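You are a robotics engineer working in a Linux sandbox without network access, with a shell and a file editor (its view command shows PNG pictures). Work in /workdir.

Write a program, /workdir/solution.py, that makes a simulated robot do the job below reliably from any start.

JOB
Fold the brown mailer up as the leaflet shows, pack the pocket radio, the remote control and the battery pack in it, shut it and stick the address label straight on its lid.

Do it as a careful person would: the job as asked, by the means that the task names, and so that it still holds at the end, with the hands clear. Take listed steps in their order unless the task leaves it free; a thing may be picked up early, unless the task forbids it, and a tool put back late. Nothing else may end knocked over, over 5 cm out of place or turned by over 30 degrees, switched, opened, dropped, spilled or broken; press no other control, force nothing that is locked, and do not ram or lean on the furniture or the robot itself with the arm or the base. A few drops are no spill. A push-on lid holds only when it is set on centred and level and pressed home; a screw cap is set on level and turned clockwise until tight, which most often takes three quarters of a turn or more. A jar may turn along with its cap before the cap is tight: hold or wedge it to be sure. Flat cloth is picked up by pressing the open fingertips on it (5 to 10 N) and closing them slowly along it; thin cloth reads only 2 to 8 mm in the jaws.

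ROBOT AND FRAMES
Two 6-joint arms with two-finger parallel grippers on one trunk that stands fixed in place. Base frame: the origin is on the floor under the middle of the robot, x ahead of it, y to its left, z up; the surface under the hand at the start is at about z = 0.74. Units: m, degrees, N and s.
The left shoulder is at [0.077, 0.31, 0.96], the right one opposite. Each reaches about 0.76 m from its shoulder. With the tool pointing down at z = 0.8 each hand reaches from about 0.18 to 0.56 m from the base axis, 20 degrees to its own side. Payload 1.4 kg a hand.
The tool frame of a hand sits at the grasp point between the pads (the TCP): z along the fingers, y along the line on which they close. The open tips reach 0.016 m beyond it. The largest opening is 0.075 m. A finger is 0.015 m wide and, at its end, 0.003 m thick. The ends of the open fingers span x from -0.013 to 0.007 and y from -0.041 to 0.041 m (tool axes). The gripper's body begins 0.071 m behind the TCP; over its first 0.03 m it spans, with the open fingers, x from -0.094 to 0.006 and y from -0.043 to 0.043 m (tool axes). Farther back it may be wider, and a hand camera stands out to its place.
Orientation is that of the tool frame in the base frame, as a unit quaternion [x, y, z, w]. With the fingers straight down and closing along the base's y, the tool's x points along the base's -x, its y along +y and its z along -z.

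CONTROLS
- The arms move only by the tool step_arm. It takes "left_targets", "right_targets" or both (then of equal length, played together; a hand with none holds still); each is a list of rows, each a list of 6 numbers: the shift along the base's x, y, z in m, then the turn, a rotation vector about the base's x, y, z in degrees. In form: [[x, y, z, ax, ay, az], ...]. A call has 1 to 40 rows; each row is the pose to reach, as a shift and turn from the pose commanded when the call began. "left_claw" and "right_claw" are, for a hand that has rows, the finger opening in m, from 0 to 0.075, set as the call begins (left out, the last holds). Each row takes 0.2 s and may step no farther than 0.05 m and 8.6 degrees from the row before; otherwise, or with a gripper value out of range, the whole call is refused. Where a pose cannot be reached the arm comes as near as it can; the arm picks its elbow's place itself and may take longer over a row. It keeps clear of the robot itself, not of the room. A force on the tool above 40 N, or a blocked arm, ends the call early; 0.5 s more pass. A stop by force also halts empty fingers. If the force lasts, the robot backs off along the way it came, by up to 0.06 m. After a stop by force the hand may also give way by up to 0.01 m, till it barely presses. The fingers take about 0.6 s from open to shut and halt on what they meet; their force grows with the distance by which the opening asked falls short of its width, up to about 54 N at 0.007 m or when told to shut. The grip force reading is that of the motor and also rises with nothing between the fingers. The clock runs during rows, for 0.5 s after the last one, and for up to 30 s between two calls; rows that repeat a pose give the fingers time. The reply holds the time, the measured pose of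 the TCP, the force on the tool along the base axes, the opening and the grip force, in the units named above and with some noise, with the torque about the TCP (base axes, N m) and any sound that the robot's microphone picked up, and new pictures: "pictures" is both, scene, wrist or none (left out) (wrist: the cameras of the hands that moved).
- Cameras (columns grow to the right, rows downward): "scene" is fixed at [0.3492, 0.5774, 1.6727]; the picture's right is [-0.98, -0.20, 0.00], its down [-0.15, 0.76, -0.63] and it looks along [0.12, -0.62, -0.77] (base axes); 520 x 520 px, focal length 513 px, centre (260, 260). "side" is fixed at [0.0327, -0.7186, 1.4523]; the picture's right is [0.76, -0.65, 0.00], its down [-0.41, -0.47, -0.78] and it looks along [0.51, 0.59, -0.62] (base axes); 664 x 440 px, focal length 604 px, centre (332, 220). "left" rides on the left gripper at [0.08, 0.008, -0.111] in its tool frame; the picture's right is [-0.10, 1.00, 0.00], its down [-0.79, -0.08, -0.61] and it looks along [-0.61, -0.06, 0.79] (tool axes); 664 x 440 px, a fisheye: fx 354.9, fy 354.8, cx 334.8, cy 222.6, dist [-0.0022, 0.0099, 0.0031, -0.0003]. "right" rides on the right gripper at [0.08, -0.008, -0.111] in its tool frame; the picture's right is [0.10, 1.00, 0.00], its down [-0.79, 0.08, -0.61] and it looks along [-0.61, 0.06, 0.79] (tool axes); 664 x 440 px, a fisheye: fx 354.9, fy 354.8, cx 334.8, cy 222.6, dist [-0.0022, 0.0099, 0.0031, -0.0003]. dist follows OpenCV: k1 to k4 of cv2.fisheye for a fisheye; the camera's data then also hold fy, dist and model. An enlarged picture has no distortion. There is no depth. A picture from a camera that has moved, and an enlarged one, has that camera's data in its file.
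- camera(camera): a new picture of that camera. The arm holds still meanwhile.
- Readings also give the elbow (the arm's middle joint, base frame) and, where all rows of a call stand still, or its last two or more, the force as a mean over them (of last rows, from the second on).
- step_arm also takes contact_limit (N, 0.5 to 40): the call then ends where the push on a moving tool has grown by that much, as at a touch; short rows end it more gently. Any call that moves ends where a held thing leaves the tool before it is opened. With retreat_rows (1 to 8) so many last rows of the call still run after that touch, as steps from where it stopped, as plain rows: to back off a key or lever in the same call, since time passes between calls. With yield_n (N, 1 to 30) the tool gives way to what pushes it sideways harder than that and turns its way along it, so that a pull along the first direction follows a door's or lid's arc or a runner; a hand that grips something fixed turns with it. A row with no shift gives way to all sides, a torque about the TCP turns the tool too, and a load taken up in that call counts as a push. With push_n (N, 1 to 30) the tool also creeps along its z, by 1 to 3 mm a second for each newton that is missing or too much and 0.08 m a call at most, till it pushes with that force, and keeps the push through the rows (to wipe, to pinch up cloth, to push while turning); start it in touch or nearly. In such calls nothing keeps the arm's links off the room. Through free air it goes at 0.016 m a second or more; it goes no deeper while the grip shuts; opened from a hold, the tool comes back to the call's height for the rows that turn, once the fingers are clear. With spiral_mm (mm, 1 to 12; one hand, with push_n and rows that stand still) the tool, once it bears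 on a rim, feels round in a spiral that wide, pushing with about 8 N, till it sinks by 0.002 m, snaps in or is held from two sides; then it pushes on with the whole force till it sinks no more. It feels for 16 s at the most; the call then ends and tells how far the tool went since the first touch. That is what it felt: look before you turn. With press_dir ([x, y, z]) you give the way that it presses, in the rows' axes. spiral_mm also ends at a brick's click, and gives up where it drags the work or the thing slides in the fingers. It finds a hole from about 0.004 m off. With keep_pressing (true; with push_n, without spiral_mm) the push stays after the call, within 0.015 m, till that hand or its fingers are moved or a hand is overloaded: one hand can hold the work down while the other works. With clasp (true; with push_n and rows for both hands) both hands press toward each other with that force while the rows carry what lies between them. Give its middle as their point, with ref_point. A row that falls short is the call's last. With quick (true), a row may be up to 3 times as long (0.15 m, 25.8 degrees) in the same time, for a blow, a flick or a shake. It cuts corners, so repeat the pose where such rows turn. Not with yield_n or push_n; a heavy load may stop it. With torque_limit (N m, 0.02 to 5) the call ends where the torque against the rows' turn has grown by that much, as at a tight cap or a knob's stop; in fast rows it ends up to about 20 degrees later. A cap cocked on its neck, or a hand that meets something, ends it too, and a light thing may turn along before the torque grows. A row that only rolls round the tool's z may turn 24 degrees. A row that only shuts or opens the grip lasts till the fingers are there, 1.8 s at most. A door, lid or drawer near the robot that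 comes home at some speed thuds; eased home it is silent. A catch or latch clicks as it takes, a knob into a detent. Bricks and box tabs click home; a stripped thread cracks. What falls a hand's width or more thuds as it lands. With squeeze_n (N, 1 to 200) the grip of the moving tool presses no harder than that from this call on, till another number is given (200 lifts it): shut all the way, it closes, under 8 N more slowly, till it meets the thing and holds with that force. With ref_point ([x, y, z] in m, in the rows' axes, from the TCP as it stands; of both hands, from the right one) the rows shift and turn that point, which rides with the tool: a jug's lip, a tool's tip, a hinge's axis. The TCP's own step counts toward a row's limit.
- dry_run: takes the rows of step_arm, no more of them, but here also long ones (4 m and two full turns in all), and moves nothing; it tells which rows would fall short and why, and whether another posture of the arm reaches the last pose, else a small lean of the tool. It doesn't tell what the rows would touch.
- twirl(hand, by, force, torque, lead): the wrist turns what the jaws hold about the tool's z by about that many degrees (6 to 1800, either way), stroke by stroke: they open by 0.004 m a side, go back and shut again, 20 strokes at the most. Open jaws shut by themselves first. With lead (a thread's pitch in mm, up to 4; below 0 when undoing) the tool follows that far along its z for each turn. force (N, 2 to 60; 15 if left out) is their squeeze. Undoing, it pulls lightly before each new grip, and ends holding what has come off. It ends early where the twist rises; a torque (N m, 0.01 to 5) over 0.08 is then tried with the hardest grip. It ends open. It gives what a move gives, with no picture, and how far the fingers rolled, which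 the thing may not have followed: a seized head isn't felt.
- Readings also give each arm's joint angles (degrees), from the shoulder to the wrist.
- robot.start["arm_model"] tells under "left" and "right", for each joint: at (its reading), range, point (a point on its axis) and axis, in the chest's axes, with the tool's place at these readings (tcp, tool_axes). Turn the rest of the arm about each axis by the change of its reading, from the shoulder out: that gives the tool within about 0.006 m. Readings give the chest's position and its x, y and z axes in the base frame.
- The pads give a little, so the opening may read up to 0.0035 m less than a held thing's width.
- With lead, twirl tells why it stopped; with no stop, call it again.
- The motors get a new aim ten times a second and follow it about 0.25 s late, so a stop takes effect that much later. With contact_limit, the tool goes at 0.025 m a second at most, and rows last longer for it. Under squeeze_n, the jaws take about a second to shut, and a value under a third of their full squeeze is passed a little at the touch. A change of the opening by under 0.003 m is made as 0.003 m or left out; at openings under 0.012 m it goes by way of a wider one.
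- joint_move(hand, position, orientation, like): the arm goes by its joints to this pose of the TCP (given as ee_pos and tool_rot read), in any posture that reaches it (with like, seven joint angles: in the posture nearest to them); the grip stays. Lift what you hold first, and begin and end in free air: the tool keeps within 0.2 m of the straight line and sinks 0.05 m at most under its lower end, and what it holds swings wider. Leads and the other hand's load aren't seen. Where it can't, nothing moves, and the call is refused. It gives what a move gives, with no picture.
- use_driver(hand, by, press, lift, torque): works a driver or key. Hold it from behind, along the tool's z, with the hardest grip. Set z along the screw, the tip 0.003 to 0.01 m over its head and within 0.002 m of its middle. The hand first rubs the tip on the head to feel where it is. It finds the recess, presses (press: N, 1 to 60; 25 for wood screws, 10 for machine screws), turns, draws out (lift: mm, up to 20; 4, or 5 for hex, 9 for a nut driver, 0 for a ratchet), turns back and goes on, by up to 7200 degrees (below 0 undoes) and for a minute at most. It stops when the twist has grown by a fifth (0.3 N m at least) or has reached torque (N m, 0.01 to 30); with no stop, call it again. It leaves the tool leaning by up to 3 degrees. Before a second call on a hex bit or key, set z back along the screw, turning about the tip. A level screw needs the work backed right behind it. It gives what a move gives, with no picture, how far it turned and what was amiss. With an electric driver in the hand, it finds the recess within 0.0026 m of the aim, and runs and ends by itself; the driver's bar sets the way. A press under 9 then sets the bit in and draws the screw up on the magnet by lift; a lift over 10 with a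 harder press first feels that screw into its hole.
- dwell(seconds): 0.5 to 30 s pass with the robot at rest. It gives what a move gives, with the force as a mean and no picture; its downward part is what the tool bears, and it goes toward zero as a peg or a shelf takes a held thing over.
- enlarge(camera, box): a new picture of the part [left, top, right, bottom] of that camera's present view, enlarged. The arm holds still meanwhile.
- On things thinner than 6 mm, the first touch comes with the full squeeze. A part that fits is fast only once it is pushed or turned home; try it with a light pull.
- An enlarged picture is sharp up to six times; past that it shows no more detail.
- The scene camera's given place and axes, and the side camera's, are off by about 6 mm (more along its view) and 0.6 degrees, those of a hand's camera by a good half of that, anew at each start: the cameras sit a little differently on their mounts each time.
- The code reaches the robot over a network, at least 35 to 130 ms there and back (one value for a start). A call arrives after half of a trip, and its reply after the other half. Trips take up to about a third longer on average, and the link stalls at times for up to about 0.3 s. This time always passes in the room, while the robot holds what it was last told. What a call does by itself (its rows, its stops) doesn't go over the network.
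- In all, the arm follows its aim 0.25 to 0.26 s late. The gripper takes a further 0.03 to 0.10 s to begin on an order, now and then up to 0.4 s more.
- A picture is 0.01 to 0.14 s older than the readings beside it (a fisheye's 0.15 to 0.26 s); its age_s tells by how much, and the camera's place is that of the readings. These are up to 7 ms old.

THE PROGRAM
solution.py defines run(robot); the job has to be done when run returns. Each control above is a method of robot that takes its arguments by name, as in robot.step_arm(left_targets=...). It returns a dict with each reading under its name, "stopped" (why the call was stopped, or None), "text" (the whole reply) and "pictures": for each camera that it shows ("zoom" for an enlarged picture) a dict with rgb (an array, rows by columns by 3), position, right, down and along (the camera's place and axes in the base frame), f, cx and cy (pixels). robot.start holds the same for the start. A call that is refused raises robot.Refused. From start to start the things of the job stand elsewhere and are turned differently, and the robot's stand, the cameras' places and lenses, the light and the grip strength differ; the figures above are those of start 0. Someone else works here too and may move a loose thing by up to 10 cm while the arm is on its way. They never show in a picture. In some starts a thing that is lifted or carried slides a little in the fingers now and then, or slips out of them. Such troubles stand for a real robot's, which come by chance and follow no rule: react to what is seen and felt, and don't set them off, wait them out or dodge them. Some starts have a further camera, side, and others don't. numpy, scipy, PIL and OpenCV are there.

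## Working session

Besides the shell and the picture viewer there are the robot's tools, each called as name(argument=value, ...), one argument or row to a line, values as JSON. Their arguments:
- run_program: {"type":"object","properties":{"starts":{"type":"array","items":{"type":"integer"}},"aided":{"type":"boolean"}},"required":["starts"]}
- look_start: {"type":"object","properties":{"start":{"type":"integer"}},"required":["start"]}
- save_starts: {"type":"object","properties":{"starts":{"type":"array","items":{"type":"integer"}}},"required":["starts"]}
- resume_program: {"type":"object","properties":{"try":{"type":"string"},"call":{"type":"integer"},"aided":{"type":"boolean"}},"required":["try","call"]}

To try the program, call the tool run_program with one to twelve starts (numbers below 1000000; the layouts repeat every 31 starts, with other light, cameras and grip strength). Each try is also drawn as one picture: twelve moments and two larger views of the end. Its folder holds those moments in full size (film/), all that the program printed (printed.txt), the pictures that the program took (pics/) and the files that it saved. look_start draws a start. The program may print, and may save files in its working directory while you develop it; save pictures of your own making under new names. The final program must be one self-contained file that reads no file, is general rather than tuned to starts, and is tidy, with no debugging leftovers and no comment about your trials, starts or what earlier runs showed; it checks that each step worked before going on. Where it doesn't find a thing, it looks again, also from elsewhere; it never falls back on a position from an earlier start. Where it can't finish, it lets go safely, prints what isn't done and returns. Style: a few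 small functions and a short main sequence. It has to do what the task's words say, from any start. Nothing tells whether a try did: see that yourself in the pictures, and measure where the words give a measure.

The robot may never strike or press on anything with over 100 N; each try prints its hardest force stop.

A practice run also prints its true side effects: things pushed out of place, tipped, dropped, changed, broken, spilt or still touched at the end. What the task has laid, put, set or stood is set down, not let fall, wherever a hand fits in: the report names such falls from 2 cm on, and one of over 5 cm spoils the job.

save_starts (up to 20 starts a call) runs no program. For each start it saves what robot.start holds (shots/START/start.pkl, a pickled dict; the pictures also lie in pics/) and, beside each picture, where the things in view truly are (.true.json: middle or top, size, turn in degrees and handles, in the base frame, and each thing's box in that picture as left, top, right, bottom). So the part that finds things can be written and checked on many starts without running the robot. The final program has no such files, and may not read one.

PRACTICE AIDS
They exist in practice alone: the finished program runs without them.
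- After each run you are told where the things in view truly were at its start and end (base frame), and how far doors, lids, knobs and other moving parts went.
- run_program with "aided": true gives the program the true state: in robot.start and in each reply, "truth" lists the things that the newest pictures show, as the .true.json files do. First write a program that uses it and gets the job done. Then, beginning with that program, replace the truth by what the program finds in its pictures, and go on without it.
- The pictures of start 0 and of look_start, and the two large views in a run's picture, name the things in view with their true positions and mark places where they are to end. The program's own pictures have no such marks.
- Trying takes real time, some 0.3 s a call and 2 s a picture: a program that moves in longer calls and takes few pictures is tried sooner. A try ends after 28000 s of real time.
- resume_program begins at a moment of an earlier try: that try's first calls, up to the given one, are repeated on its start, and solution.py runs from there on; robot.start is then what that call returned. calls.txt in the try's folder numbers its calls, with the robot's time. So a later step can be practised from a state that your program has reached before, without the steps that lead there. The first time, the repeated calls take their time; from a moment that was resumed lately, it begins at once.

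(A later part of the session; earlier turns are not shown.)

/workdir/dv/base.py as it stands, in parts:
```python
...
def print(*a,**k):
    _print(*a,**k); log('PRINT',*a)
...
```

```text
truly, at the start (base frame, m): brown mailer middle [0.458, -0.084, 0.741], turned -93.0 degrees; pocket radio middle [0.377, 0.274, 0.748], turned -111.0 degrees; brown mailer inside top [0.462, -0.085, 0.743], turned -93.0 degrees; remote control middle [0.483, 0.279, 0.748], turned -72.0 degrees; battery pack middle [0.561, 0.243, 0.748], turned -101.0 degrees; address label middle [0.548, -0.414, 0.815], turned -102.0 degrees; brown mailer front wall middle [0.371, -0.079, 0.741], turned to 0.0 degrees (shut 90.0, open 0.0); brown mailer right front ear middle [0.365, -0.198, 0.741], turned to -0.0 degrees (shut 90.0, open 0.0); brown mailer right outer wall middle [0.451, -0.217, 0.741], turned to -0.0 degrees (shut 90.0, open 0.0); brown mailer left front ear middle [0.379, 0.039, 0.741], turned to -0.0 degrees (shut 90.0, open 0.0); brown mailer right wall top middle [0.449, -0.254, 0.741], turned to 0.0 degrees (shut 90.0, open 0.0); brown mailer right inner wall middle [0.446, -0.291, 0.741], turned to 0.0 degrees (shut 90.0, open 0.0); brown mailer left outer wall middle [0.466, 0.048, 0.741], turned to -0.0 degrees (shut 90.0, open 0.0); brown mailer back wall middle [0.546, -0.09, 0.741], turned to -0.0 degrees (shut 90.0, open 0.0); brown mailer right back ear middle [0.538, -0.208, 0.741], turned to 0.0 degrees (shut 90.0, open 0.0); brown mailer left wall top middle [0.468, 0.085, 0.741], turned to 0.0 degrees (shut 90.0, open 0.0)
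truly, at the end (base frame, m): brown mailer middle [0.435, -0.001, 0.741], turned -70.0 degrees; pocket radio middle [0.443, 0.001, 0.751], turned -70.0 degrees; brown mailer inside top [0.439, 0.001, 0.743], turned -70.0 degrees; remote control middle [0.441, 0.003, 0.767], turned -70.0 degrees; battery pack middle [0.442, 0.001, 0.782], turned -71.0 degrees; address label middle [0.444, -0.019, 0.809], turned -71.0 degrees; brown mailer left wall top middle [0.402, 0.088, 0.81], turned to 83.2 degrees (shut 90.0, open 0.0); brown mailer right wall top middle [0.468, -0.09, 0.81], turned to 83.1 degrees (shut 90.0, open 0.0); brown mailer right front ear middle [0.44, -0.101, 0.774], turned to 89.5 degrees (shut 90.0, open 0.0); brown mailer left outer wall middle [0.401, 0.092, 0.776], turned to 89.6 degrees (shut 90.0, open 0.0); brown mailer left lid wing middle [0.407, 0.082, 0.782], turned to 89.1 degrees (shut 90.0, open 0.0); brown mailer left back ear middle [0.43, 0.099, 0.774], turned to 89.5 degrees (shut 90.0, open 0.0); brown mailer left inner wall middle [0.404, 0.085, 0.777], turned to 96.2 degrees (shut 90.0, open 0.0); brown mailer right outer wall middle [0.47, -0.093, 0.776], turned to 89.6 degrees (shut 90.0, open 0.0); brown mailer left front ear middle [0.374, 0.078, 0.774], turned to 89.5 degrees (shut 90.0, open 0.0); brown mailer right lid wing middle [0.467, -0.082, 0.782], turned to 89.1 degrees (shut 90.0, open 0.0)
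truly, parts that move: brown mailer front wall turns from 90 (shut) to 0 (open) degrees: 0 at the start, -2.7 to 160.6 on the way, 89.3 at the end; brown mailer right front ear turns from 90 (shut) to 0 (open) degrees: -0 at the start, -71.2 to 163.9 on the way, 89.5 at the end; brown mailer right outer wall turns from 90 (shut) to 0 (open) degrees: -0 at the start, -0 to 90.4 on the way, 89.6 at the end; brown mailer left front ear turns from 90 (shut) to 0 (open) degrees: -0 at the start, -76 to 164.3 on the way, 89.5 at the end; brown mailer right wall top turns from 90 (shut) to 0 (open) degrees: 0 at the start, -0.1 to 99.6 on the way, 83.1 at the end; brown mailer right inner wall turns from 90 (shut) to 0 (open) degrees: 0 at the start, -0.1 to 110.8 on the way, 96.2 at the end; brown mailer left outer wall turns from 90 (shut) to 0 (open) degrees: -0 at the start, -0 to 90.4 on the way, 89.6 at the end; brown mailer back wall turns from 90 (shut) to 0 (open) degrees: -0 at the start, -0.2 to 110.4 on the way, 91.1 at the end
the mailer is folded, packed, shut and labelled

start 1068: the program ran to its end; ended at 882 s after 498 calls; force stops 0; side effects: none; picture: runs/172_start1068/film.png
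truly, at the start (base frame, m): brown mailer middle [0.376, -0.081, 0.741], turned -82.0 degrees; pocket radio middle [0.334, 0.216, 0.748], turned -82.0 degrees; brown mailer inside top [0.38, -0.08, 0.743], turned -82.0 degrees; remote control middle [0.462, 0.276, 0.748], turned -116.0 degrees; battery pack middle [0.545, 0.192, 0.748], turned -96.0 degrees; address label middle [0.449, -0.428, 0.815], turned -71.0 degrees; brown mailer front wall middle [0.289, -0.093, 0.741], turned to 0.0 degrees (shut 90.0, open 0.0); brown mailer right front ear middle [0.306, -0.21, 0.741], turned to -0.0 degrees (shut 90.0, open 0.0); brown mailer right outer wall middle [0.393, -0.212, 0.741], turned to -0.0 degrees (shut 90.0, open 0.0); brown mailer left front ear middle [0.274, 0.025, 0.741], turned to -0.0 degrees (shut 90.0, open 0.0); brown mailer back wall middle [0.463, -0.069, 0.741], turned to -0.0 degrees (shut 90.0, open 0.0); brown mailer right wall top middle [0.399, -0.249, 0.741], turned to 0.0 degrees (shut 90.0, open 0.0); brown mailer left outer wall middle [0.358, 0.05, 0.741], turned to -0.0 degrees (shut 90.0, open 0.0); brown mailer right back ear middle [0.477, -0.187, 0.741], turned to 0.0 degrees (shut 90.0, open 0.0); brown mailer left wall top middle [0.353, 0.088, 0.741], turned to 0.0 degrees (shut 90.0, open 0.0); brown mailer right inner wall middle [0.403, -0.286, 0.741], turned to 0.0 degrees (shut 90.0, open 0.0)
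truly, at the end (base frame, m): brown mailer middle [0.425, 0.0, 0.741], turned -71.0 degrees; pocket radio middle [0.434, -0.002, 0.751], turned -71.0 degrees; brown mailer inside top [0.429, 0.002, 0.743], turned -71.0 degrees; remote control middle [0.433, -0.003, 0.767], turned 109.0 degrees; battery pack middle [0.433, 0.003, 0.782], turned -72.0 degrees; address label middle [0.433, -0.021, 0.809], turned -71.0 degrees; brown mailer left wall top middle [0.394, 0.09, 0.81], turned to 84.2 degrees (shut 90.0, open 0.0); brown mailer right wall top middle [0.457, -0.089, 0.81], turned to 83.6 degrees (shut 90.0, open 0.0); brown mailer left outer wall middle [0.393, 0.093, 0.776], turned to 89.6 degrees (shut 90.0, open 0.0); brown mailer left lid wing middle [0.398, 0.083, 0.782], turned to 89.1 degrees (shut 90.0, open 0.0); brown mailer right front ear middle [0.428, -0.099, 0.774], turned to 89.5 degrees (shut 90.0, open 0.0); brown mailer left inner wall middle [0.395, 0.087, 0.777], turned to 95.2 degrees (shut 90.0, open 0.0); brown mailer left back ear middle [0.422, 0.1, 0.774], turned to 89.5 degrees (shut 90.0, open 0.0); brown mailer left front ear middle [0.365, 0.08, 0.774], turned to 89.5 degrees (shut 90.0, open 0.0); brown mailer right outer wall middle [0.458, -0.092, 0.776], turned to 89.6 degrees (shut 90.0, open 0.0); brown mailer right lid wing middle [0.456, -0.081, 0.782], turned to 89.1 degrees (shut 90.0, open 0.0)
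truly, parts that move: brown mailer front wall turns from 90 (shut) to 0 (open) degrees: 0 at the start, -4.4 to 161 on the way, 89.3 at the end; brown mailer right front ear turns from 90 (shut) to 0 (open) degrees: -0 at the start, -71.9 to 164.9 on the way, 89.5 at the end; brown mailer right outer wall turns from 90 (shut) to 0 (open) degrees: -0 at the start, -0 to 90.4 on the way, 89.6 at the end; brown mailer left front ear turns from 90 (shut) to 0 (open) degrees: -0 at the start, -77.6 to 163.6 on the way, 89.5 at the end; brown mailer back wall turns from 90 (shut) to 0 (open) degrees: -0 at the start, -0.2 to 111.8 on the way, 91.1 at the end; brown mailer right wall top turns from 90 (shut) to 0 (open) degrees: 0 at the start, -0.1 to 99.7 on the way, 83.6 at the end; brown mailer left outer wall turns from 90 (shut) to 0 (open) degrees: -0 at the start, -0 to 90.4 on the way, 89.6 at the end; brown mailer right back ear turns from 90 (shut) to 0 (open) degrees: 0 at the start, 0 to 147 on the way, 89.5 at the end
pack: the pocket radio is not where it was
pack: there is no way to take the pocket radio
the mailer is folded, packed, shut and labelled

start 1069: the program ran to its end; ended at 851 s after 482 calls; force stops 0; side effects: none; picture: runs/172_start1069/film.png
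truly, at the start (base frame, m): brown mailer middle [0.368, -0.13, 0.741], turned -109.0 degrees; pocket radio middle [0.334, 0.198, 0.748], turned -84.0 degrees; brown mailer inside top [0.372, -0.131, 0.743], turned -109.0 degrees; remote control middle [0.427, 0.25, 0.748], turned -108.0 degrees; battery pack middle [0.528, 0.233, 0.748], turned -71.0 degrees; address label middle [0.479, -0.481, 0.815], turned -86.0 degrees; brown mailer right outer wall middle [0.324, -0.255, 0.741], turned to -0.0 degrees (shut 90.0, open 0.0); brown mailer right back ear middle [0.411, -0.271, 0.741], turned to 0.0 degrees (shut 90.0, open 0.0); brown mailer right wall top middle [0.312, -0.29, 0.741], turned to 0.0 degrees (shut 90.0, open 0.0); brown mailer right front ear middle [0.247, -0.213, 0.741], turned to -0.0 degrees (shut 90.0, open 0.0); brown mailer back wall middle [0.452, -0.159, 0.741], turned to -0.0 degrees (shut 90.0, open 0.0); brown mailer front wall middle [0.286, -0.101, 0.741], turned to 0.0 degrees (shut 90.0, open 0.0); brown mailer right inner wall middle [0.3, -0.325, 0.741], turned to 0.0 degrees (shut 90.0, open 0.0); brown mailer right lid wing middle [0.496, -0.293, 0.741], turned to 0.0 degrees (shut 90.0, open 0.0); brown mailer lid middle [0.533, -0.188, 0.741], turned to -0.0 degrees (shut 90.0, open 0.0); brown mailer left outer wall middle [0.412, -0.005, 0.741], turned to -0.0 degrees (shut 90.0, open 0.0)
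truly, at the end (base frame, m): brown mailer middle [0.427, 0.007, 0.741], turned -59.0 degrees; pocket radio middle [0.434, 0.006, 0.751], turned -58.0 degrees; brown mailer inside top [0.43, 0.009, 0.743], turned -59.0 degrees; remote control middle [0.43, 0.013, 0.767], turned -59.0 degrees; battery pack middle [0.435, 0.01, 0.782], turned -58.0 degrees; address label middle [0.433, -0.008, 0.809], turned -62.0 degrees; brown mailer left wall top middle [0.378, 0.088, 0.81], turned to 83.6 degrees (shut 90.0, open 0.0); brown mailer right wall top middle [0.476, -0.075, 0.81], turned to 85.9 degrees (shut 90.0, open 0.0); brown mailer left back ear middle [0.403, 0.103, 0.774], turned to 89.5 degrees (shut 90.0, open 0.0); brown mailer right front ear middle [0.45, -0.091, 0.774], turned to 89.5 degrees (shut 90.0, open 0.0); brown mailer left outer wall middle [0.376, 0.091, 0.776], turned to 89.6 degrees (shut 90.0, open 0.0); brown mailer left lid wing middle [0.384, 0.083, 0.782], turned to 89.1 degrees (shut 90.0, open 0.0); brown mailer left inner wall middle [0.38, 0.085, 0.777], turned to 95.8 degrees (shut 90.0, open 0.0); brown mailer left front ear middle [0.352, 0.073, 0.774], turned to 89.5 degrees (shut 90.0, open 0.0); brown mailer right outer wall middle [0.478, -0.078, 0.776], turned to 89.6 degrees (shut 90.0, open 0.0); brown mailer right lid wing middle [0.473, -0.067, 0.782], turned to 89.1 degrees (shut 90.0, open 0.0)
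truly, parts that move: brown mailer right outer wall turns from 90 (shut) to 0 (open) degrees: -0 at the start, -0 to 90.4 on the way, 89.6 at the end; brown mailer right back ear turns from 90 (shut) to 0 (open) degrees: 0 at the start, 0 to 143.1 on the way, 89.5 at the end; brown mailer right wall top turns from 90 (shut) to 0 (open) degrees: 0 at the start, -0.2 to 99.4 on the way, 85.9 at the end; brown mailer right front ear turns from 90 (shut) to 0 (open) degrees: -0 at the start, -71.8 to 165 on the way, 89.5 at the end; brown mailer back wall turns from 90 (shut) to 0 (open) degrees: -0 at the start, -0.1 to 108.8 on the way, 91 at the end; brown mailer front wall turns from 90 (shut) to 0 (open) degrees: 0 at the start, 0 to 160.9 on the way, 89.3 at the end; brown mailer right inner wall turns from 90 (shut) to 0 (open) degrees: 0 at the start, -0.2 to 110.6 on the way, 93.5 at the end; brown mailer right lid wing turns from 90 (shut) to 0 (open) degrees: 0 at the start, 0 to 101.3 on the way, 89.1 at the end
the mailer is folded, packed, shut and labelled

start 1070: the program ran to its end; ended at 861 s after 486 calls; force stops 0; side effects: none; picture: runs/172_start1070/film.png
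truly, at the start (base frame, m): brown mailer middle [0.378, -0.042, 0.741], turned -68.0 degrees; pocket radio middle [0.282, 0.334, 0.748], turned -78.0 degrees; brown mailer inside top [0.382, -0.041, 0.743], turned -68.0 degrees; remote control middle [0.401, 0.322, 0.748], turned -119.0 degrees; battery pack middle [0.492, 0.337, 0.748], turned -84.0 degrees; address label middle [0.406, -0.369, 0.815], turned -66.0 degrees; brown mailer front wall middle [0.297, -0.076, 0.741], turned to 0.0 degrees (shut 90.0, open 0.0); brown mailer left front ear middle [0.253, 0.034, 0.741], turned to -0.0 degrees (shut 90.0, open 0.0); brown mailer right front ear middle [0.344, -0.185, 0.741], turned to -0.0 degrees (shut 90.0, open 0.0); brown mailer left outer wall middle [0.328, 0.08, 0.741], turned to -0.0 degrees (shut 90.0, open 0.0); brown mailer left wall top middle [0.313, 0.115, 0.741], turned to 0.0 degrees (shut 90.0, open 0.0); brown mailer right outer wall middle [0.429, -0.165, 0.741], turned to -0.0 degrees (shut 90.0, open 0.0); brown mailer back wall middle [0.46, -0.009, 0.741], turned to -0.0 degrees (shut 90.0, open 0.0); brown mailer left inner wall middle [0.299, 0.149, 0.741], turned to 0.0 degrees (shut 90.0, open 0.0); brown mailer left back ear middle [0.413, 0.1, 0.741], turned to 0.0 degrees (shut 90.0, open 0.0); brown mailer right wall top middle [0.443, -0.199, 0.741], turned to 0.0 degrees (shut 90.0, open 0.0)
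truly, at the end (base frame, m): brown mailer middle [0.429, 0.0, 0.741], turned -60.0 degrees; pocket radio middle [0.432, 0.006, 0.751], turned -60.0 degrees; brown mailer inside top [0.432, 0.002, 0.743], turned -60.0 degrees; remote control middle [0.438, 0.001, 0.767], turned 121.0 degrees; battery pack middle [0.431, 0.006, 0.782], turned -59.0 degrees; address label middle [0.438, -0.021, 0.809], turned -61.0 degrees; brown mailer left wall top middle [0.381, 0.082, 0.81], turned to 83.4 degrees (shut 90.0, open 0.0); brown mailer right wall top middle [0.476, -0.082, 0.81], turned to 83.3 degrees (shut 90.0, open 0.0); brown mailer left back ear middle [0.406, 0.097, 0.774], turned to 89.5 degrees (shut 90.0, open 0.0); brown mailer left outer wall middle [0.379, 0.085, 0.776], turned to 89.6 degrees (shut 90.0, open 0.0); brown mailer right front ear middle [0.45, -0.098, 0.774], turned to 89.5 degrees (shut 90.0, open 0.0); brown mailer left lid wing middle [0.386, 0.076, 0.782], turned to 89.1 degrees (shut 90.0, open 0.0); brown mailer left inner wall middle [0.382, 0.079, 0.777], turned to 95.9 degrees (shut 90.0, open 0.0); brown mailer left front ear middle [0.354, 0.067, 0.774], turned to 89.5 degrees (shut 90.0, open 0.0); brown mailer right outer wall middle [0.478, -0.085, 0.776], turned to 89.6 degrees (shut 90.0, open 0.0); brown mailer right lid wing middle [0.474, -0.075, 0.782], turned to 89.1 degrees (shut 90.0, open 0.0)
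truly, parts that move: brown mailer front wall turns from 90 (shut) to 0 (open) degrees: 0 at the start, -2.3 to 160.8 on the way, 89.3 at the end; brown mailer left front ear turns from 90 (shut) to 0 (open) degrees: -0 at the start, -76.7 to 165.2 on the way, 89.5 at the end; brown mailer right front ear turns from 90 (shut) to 0 (open) degrees: -0 at the start, -71.4 to 164.4 on the way, 89.5 at the end; brown mailer left outer wall turns from 90 (shut) to 0 (open) degrees: -0 at the start, -0.1 to 90.4 on the way, 89.6 at the end; brown mailer left wall top turns from 90 (shut) to 0 (open) degrees: 0 at the start, -0.1 to 98.7 on the way, 83.4 at the end; brown mailer right outer wall turns from 90 (shut) to 0 (open) degrees: -0 at the start, -4 to 90.4 on the way, 89.6 at the end; brown mailer back wall turns from 90 (shut) to 0 (open) degrees: -0 at the start, -0.2 to 110.2 on the way, 91.1 at the end; brown mailer left inner wall turns from 90 (shut) to 0 (open) degrees: 0 at the start, 0 to 110.8 on the way, 95.9 at the end
the mailer is folded, packed, shut and labelled
```

```bash
cd /workdir && python3 - <<'E'
from PIL import Image, ImageDraw
import glob
ds=sorted(glob.glob('runs/172_start*'))
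M=Image.new('RGB',(6*270,4*200))
for i,d in enumerate(ds):
    fs=sorted(glob.glob(d+'/pics/*_left.png'))
    for k,f in enumerate((fs[-12],fs[-1])):
        im=Image.open(f).convert('RGB').crop((70,0,421,260)).resize((270,200),Image.LANCZOS)
        ImageDraw.Draw(im).text((4,4),f[14:18]+' '+f.split('/')[-1],fill=(255,255,0))
        M.paste(im,((i%3*2+k)*270,i//3*200))
M.save('/tmp/wr172.png')
E
grep -n -i -B1 -A1 "stop" runs/172_start1061/calls.txt | cut -c1-260 | head -8; head -3 runs/172_start1063/calls.txt | cut -c1-200; grep -n "slipped from the fingers\|came down on\|not where it was\|no way to take" -B6 src/p7_pack.py | cut -c1-170
```

```text
1 1.4 s step_arm
2 1.5 s camera
3 1.6 s camera
63-
64-def pick(job, name):
65-    """Take a thing off the table; returns the width held and the hand's pitch."""
66-    arm, thing = job.left, job.items[name]
67-    room, grasp = best_grasp(job, name)
68-    if room < 0:
69:        raise Trouble(f"there is no way to take the {name}")
70-    across = grasp[0]
71-    above = [grasp_aim(thing, *grasp).shifted(up * Z) for up in (140, 110, 80, 50)]
72-    for aim in max(above, key=lambda aim: min(8, arm.margin(aim))), above[-1]:
73-        job.travel({arm: aim}, claw=across + 18, rest=1)
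74-    view = View(job, arm)
75-    if not lies_at(view, thing, thing.place.pose, 15):
76:        raise Trouble(f"the {name} is not where it was")
77-    settle(view, thing)
78-    aim = grasp_aim(thing, *grasp)
79-    job.go(arm, aim.shifted(22 * Z), rest=1)
80-    arm.trim()
81-    job.go(arm, aim, step=5)
82-    if arm.point()[2] > aim.tip[2] + 5:
83:        raise Trouble(f"a finger came down on the {name}")
--
98-    def carry(*aims):
99-        for goal in aims:
100-            job.travel({arm: goal}, claw=across - 8)
101-            trail.append(goal)
102-            if arm.opening < across - 6:
103-                job.items[name].put(*arm.point()[:2], -90)
104:                raise Trouble(f"the {name} slipped from the fingers")
```

View /tmp/wr172.png

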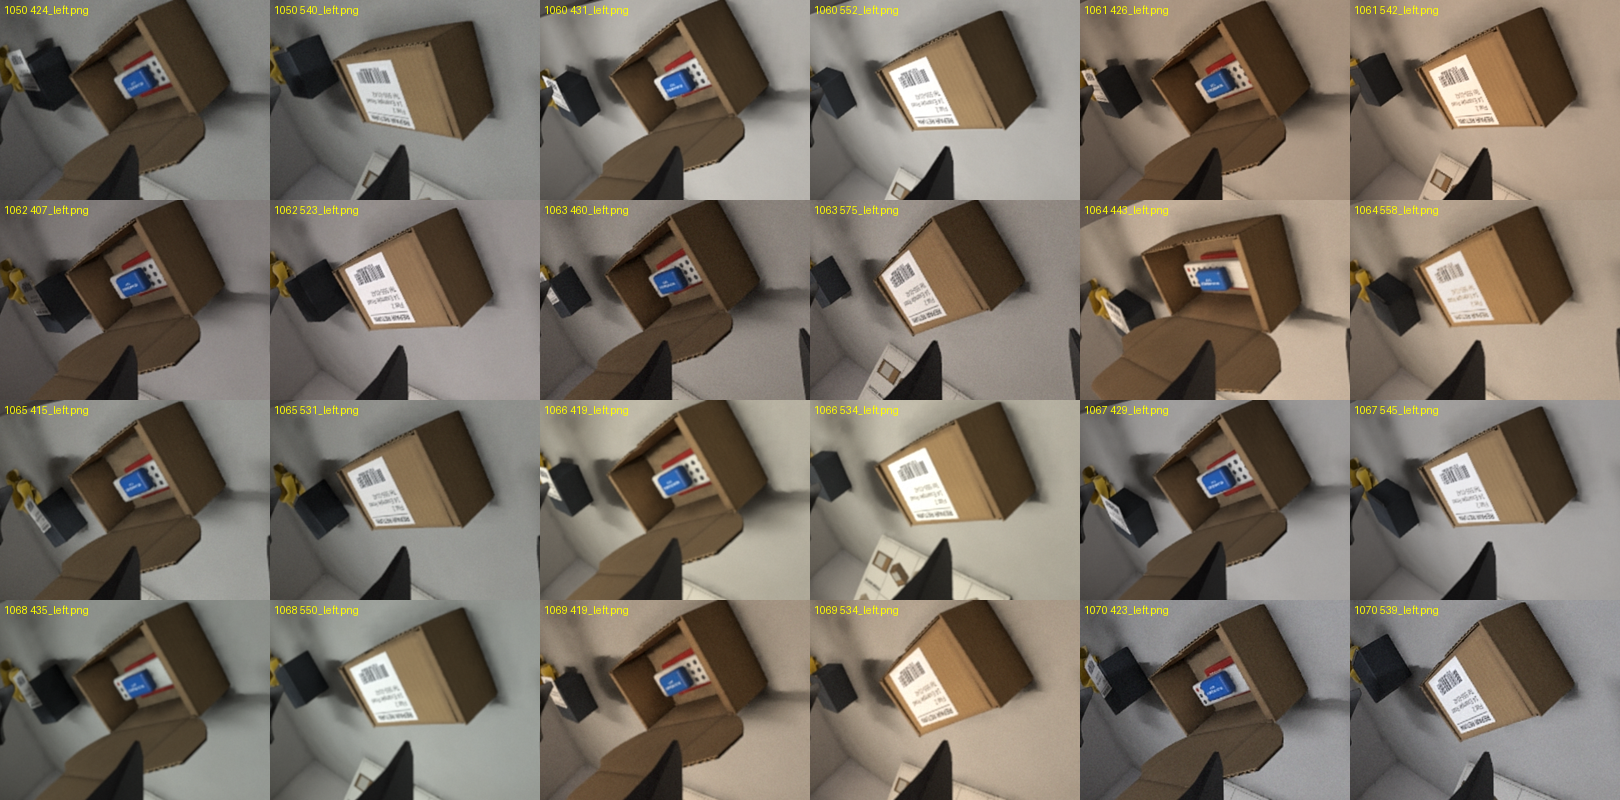

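```bash
cd /workdir && python3 - <<'E'
from PIL import Image, ImageDraw
import glob
M=Image.new('RGB',(6*266,3*176))
for r,(s,a) in enumerate(((1063,-19),(1064,-24),(1068,-30))):
    fs=sorted(glob.glob(f'runs/172_start{s}/pics/*_left.png'))
    print(s,[f.split('/')[-1][:3] for f in fs[-33:-11]])
    for i,f in enumerate(fs[a:a+6]):
        im=Image.open(f).convert('RGB').resize((266,176),Image.LANCZOS)
        ImageDraw.Draw(im).text((4,4),f[9:],fill=(255,255,0))
        M.paste(im,(i*266,r*176))
M.save('/tmp/inc172.png')
E
cmp solution.py final_171.py && cmp solution.py runs/172_start1070/solution.py && echo "solution.py is the validated build"
```

```text
1063 ['199', '245', '264', '300', '341', '349', '352', '355', '375', '378', '381', '384', '404', '407', '410', '413', '427', '431', '434', '438', '457', '460']
1064 ['190', '228', '247', '284', '325', '332', '335', '339', '358', '362', '365', '368', '377', '380', '384', '403', '407', '410', '413', '432', '436', '443']
1068 ['271', '312', '320', '323', '326', '332', '335', '338', '340', '347', '350', '353', '373', '376', '379', '383', '402', '406', '409', '412', '431', '435']
solution.py is the validated build
```

View /tmp/inc172.png

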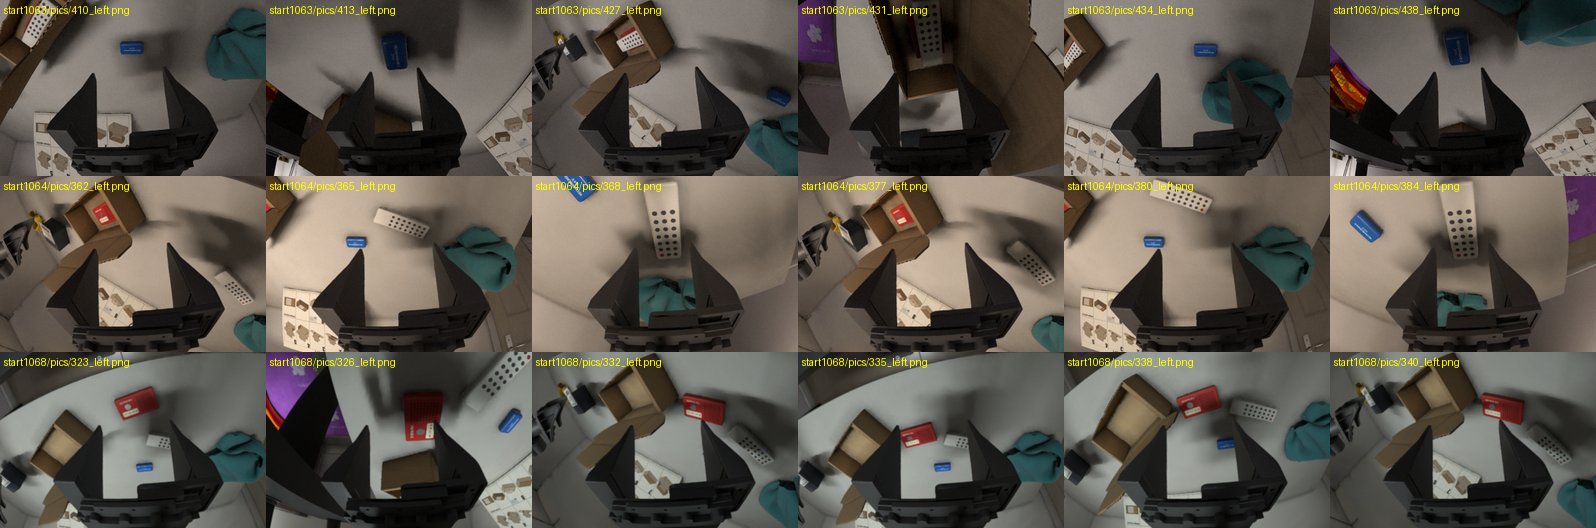

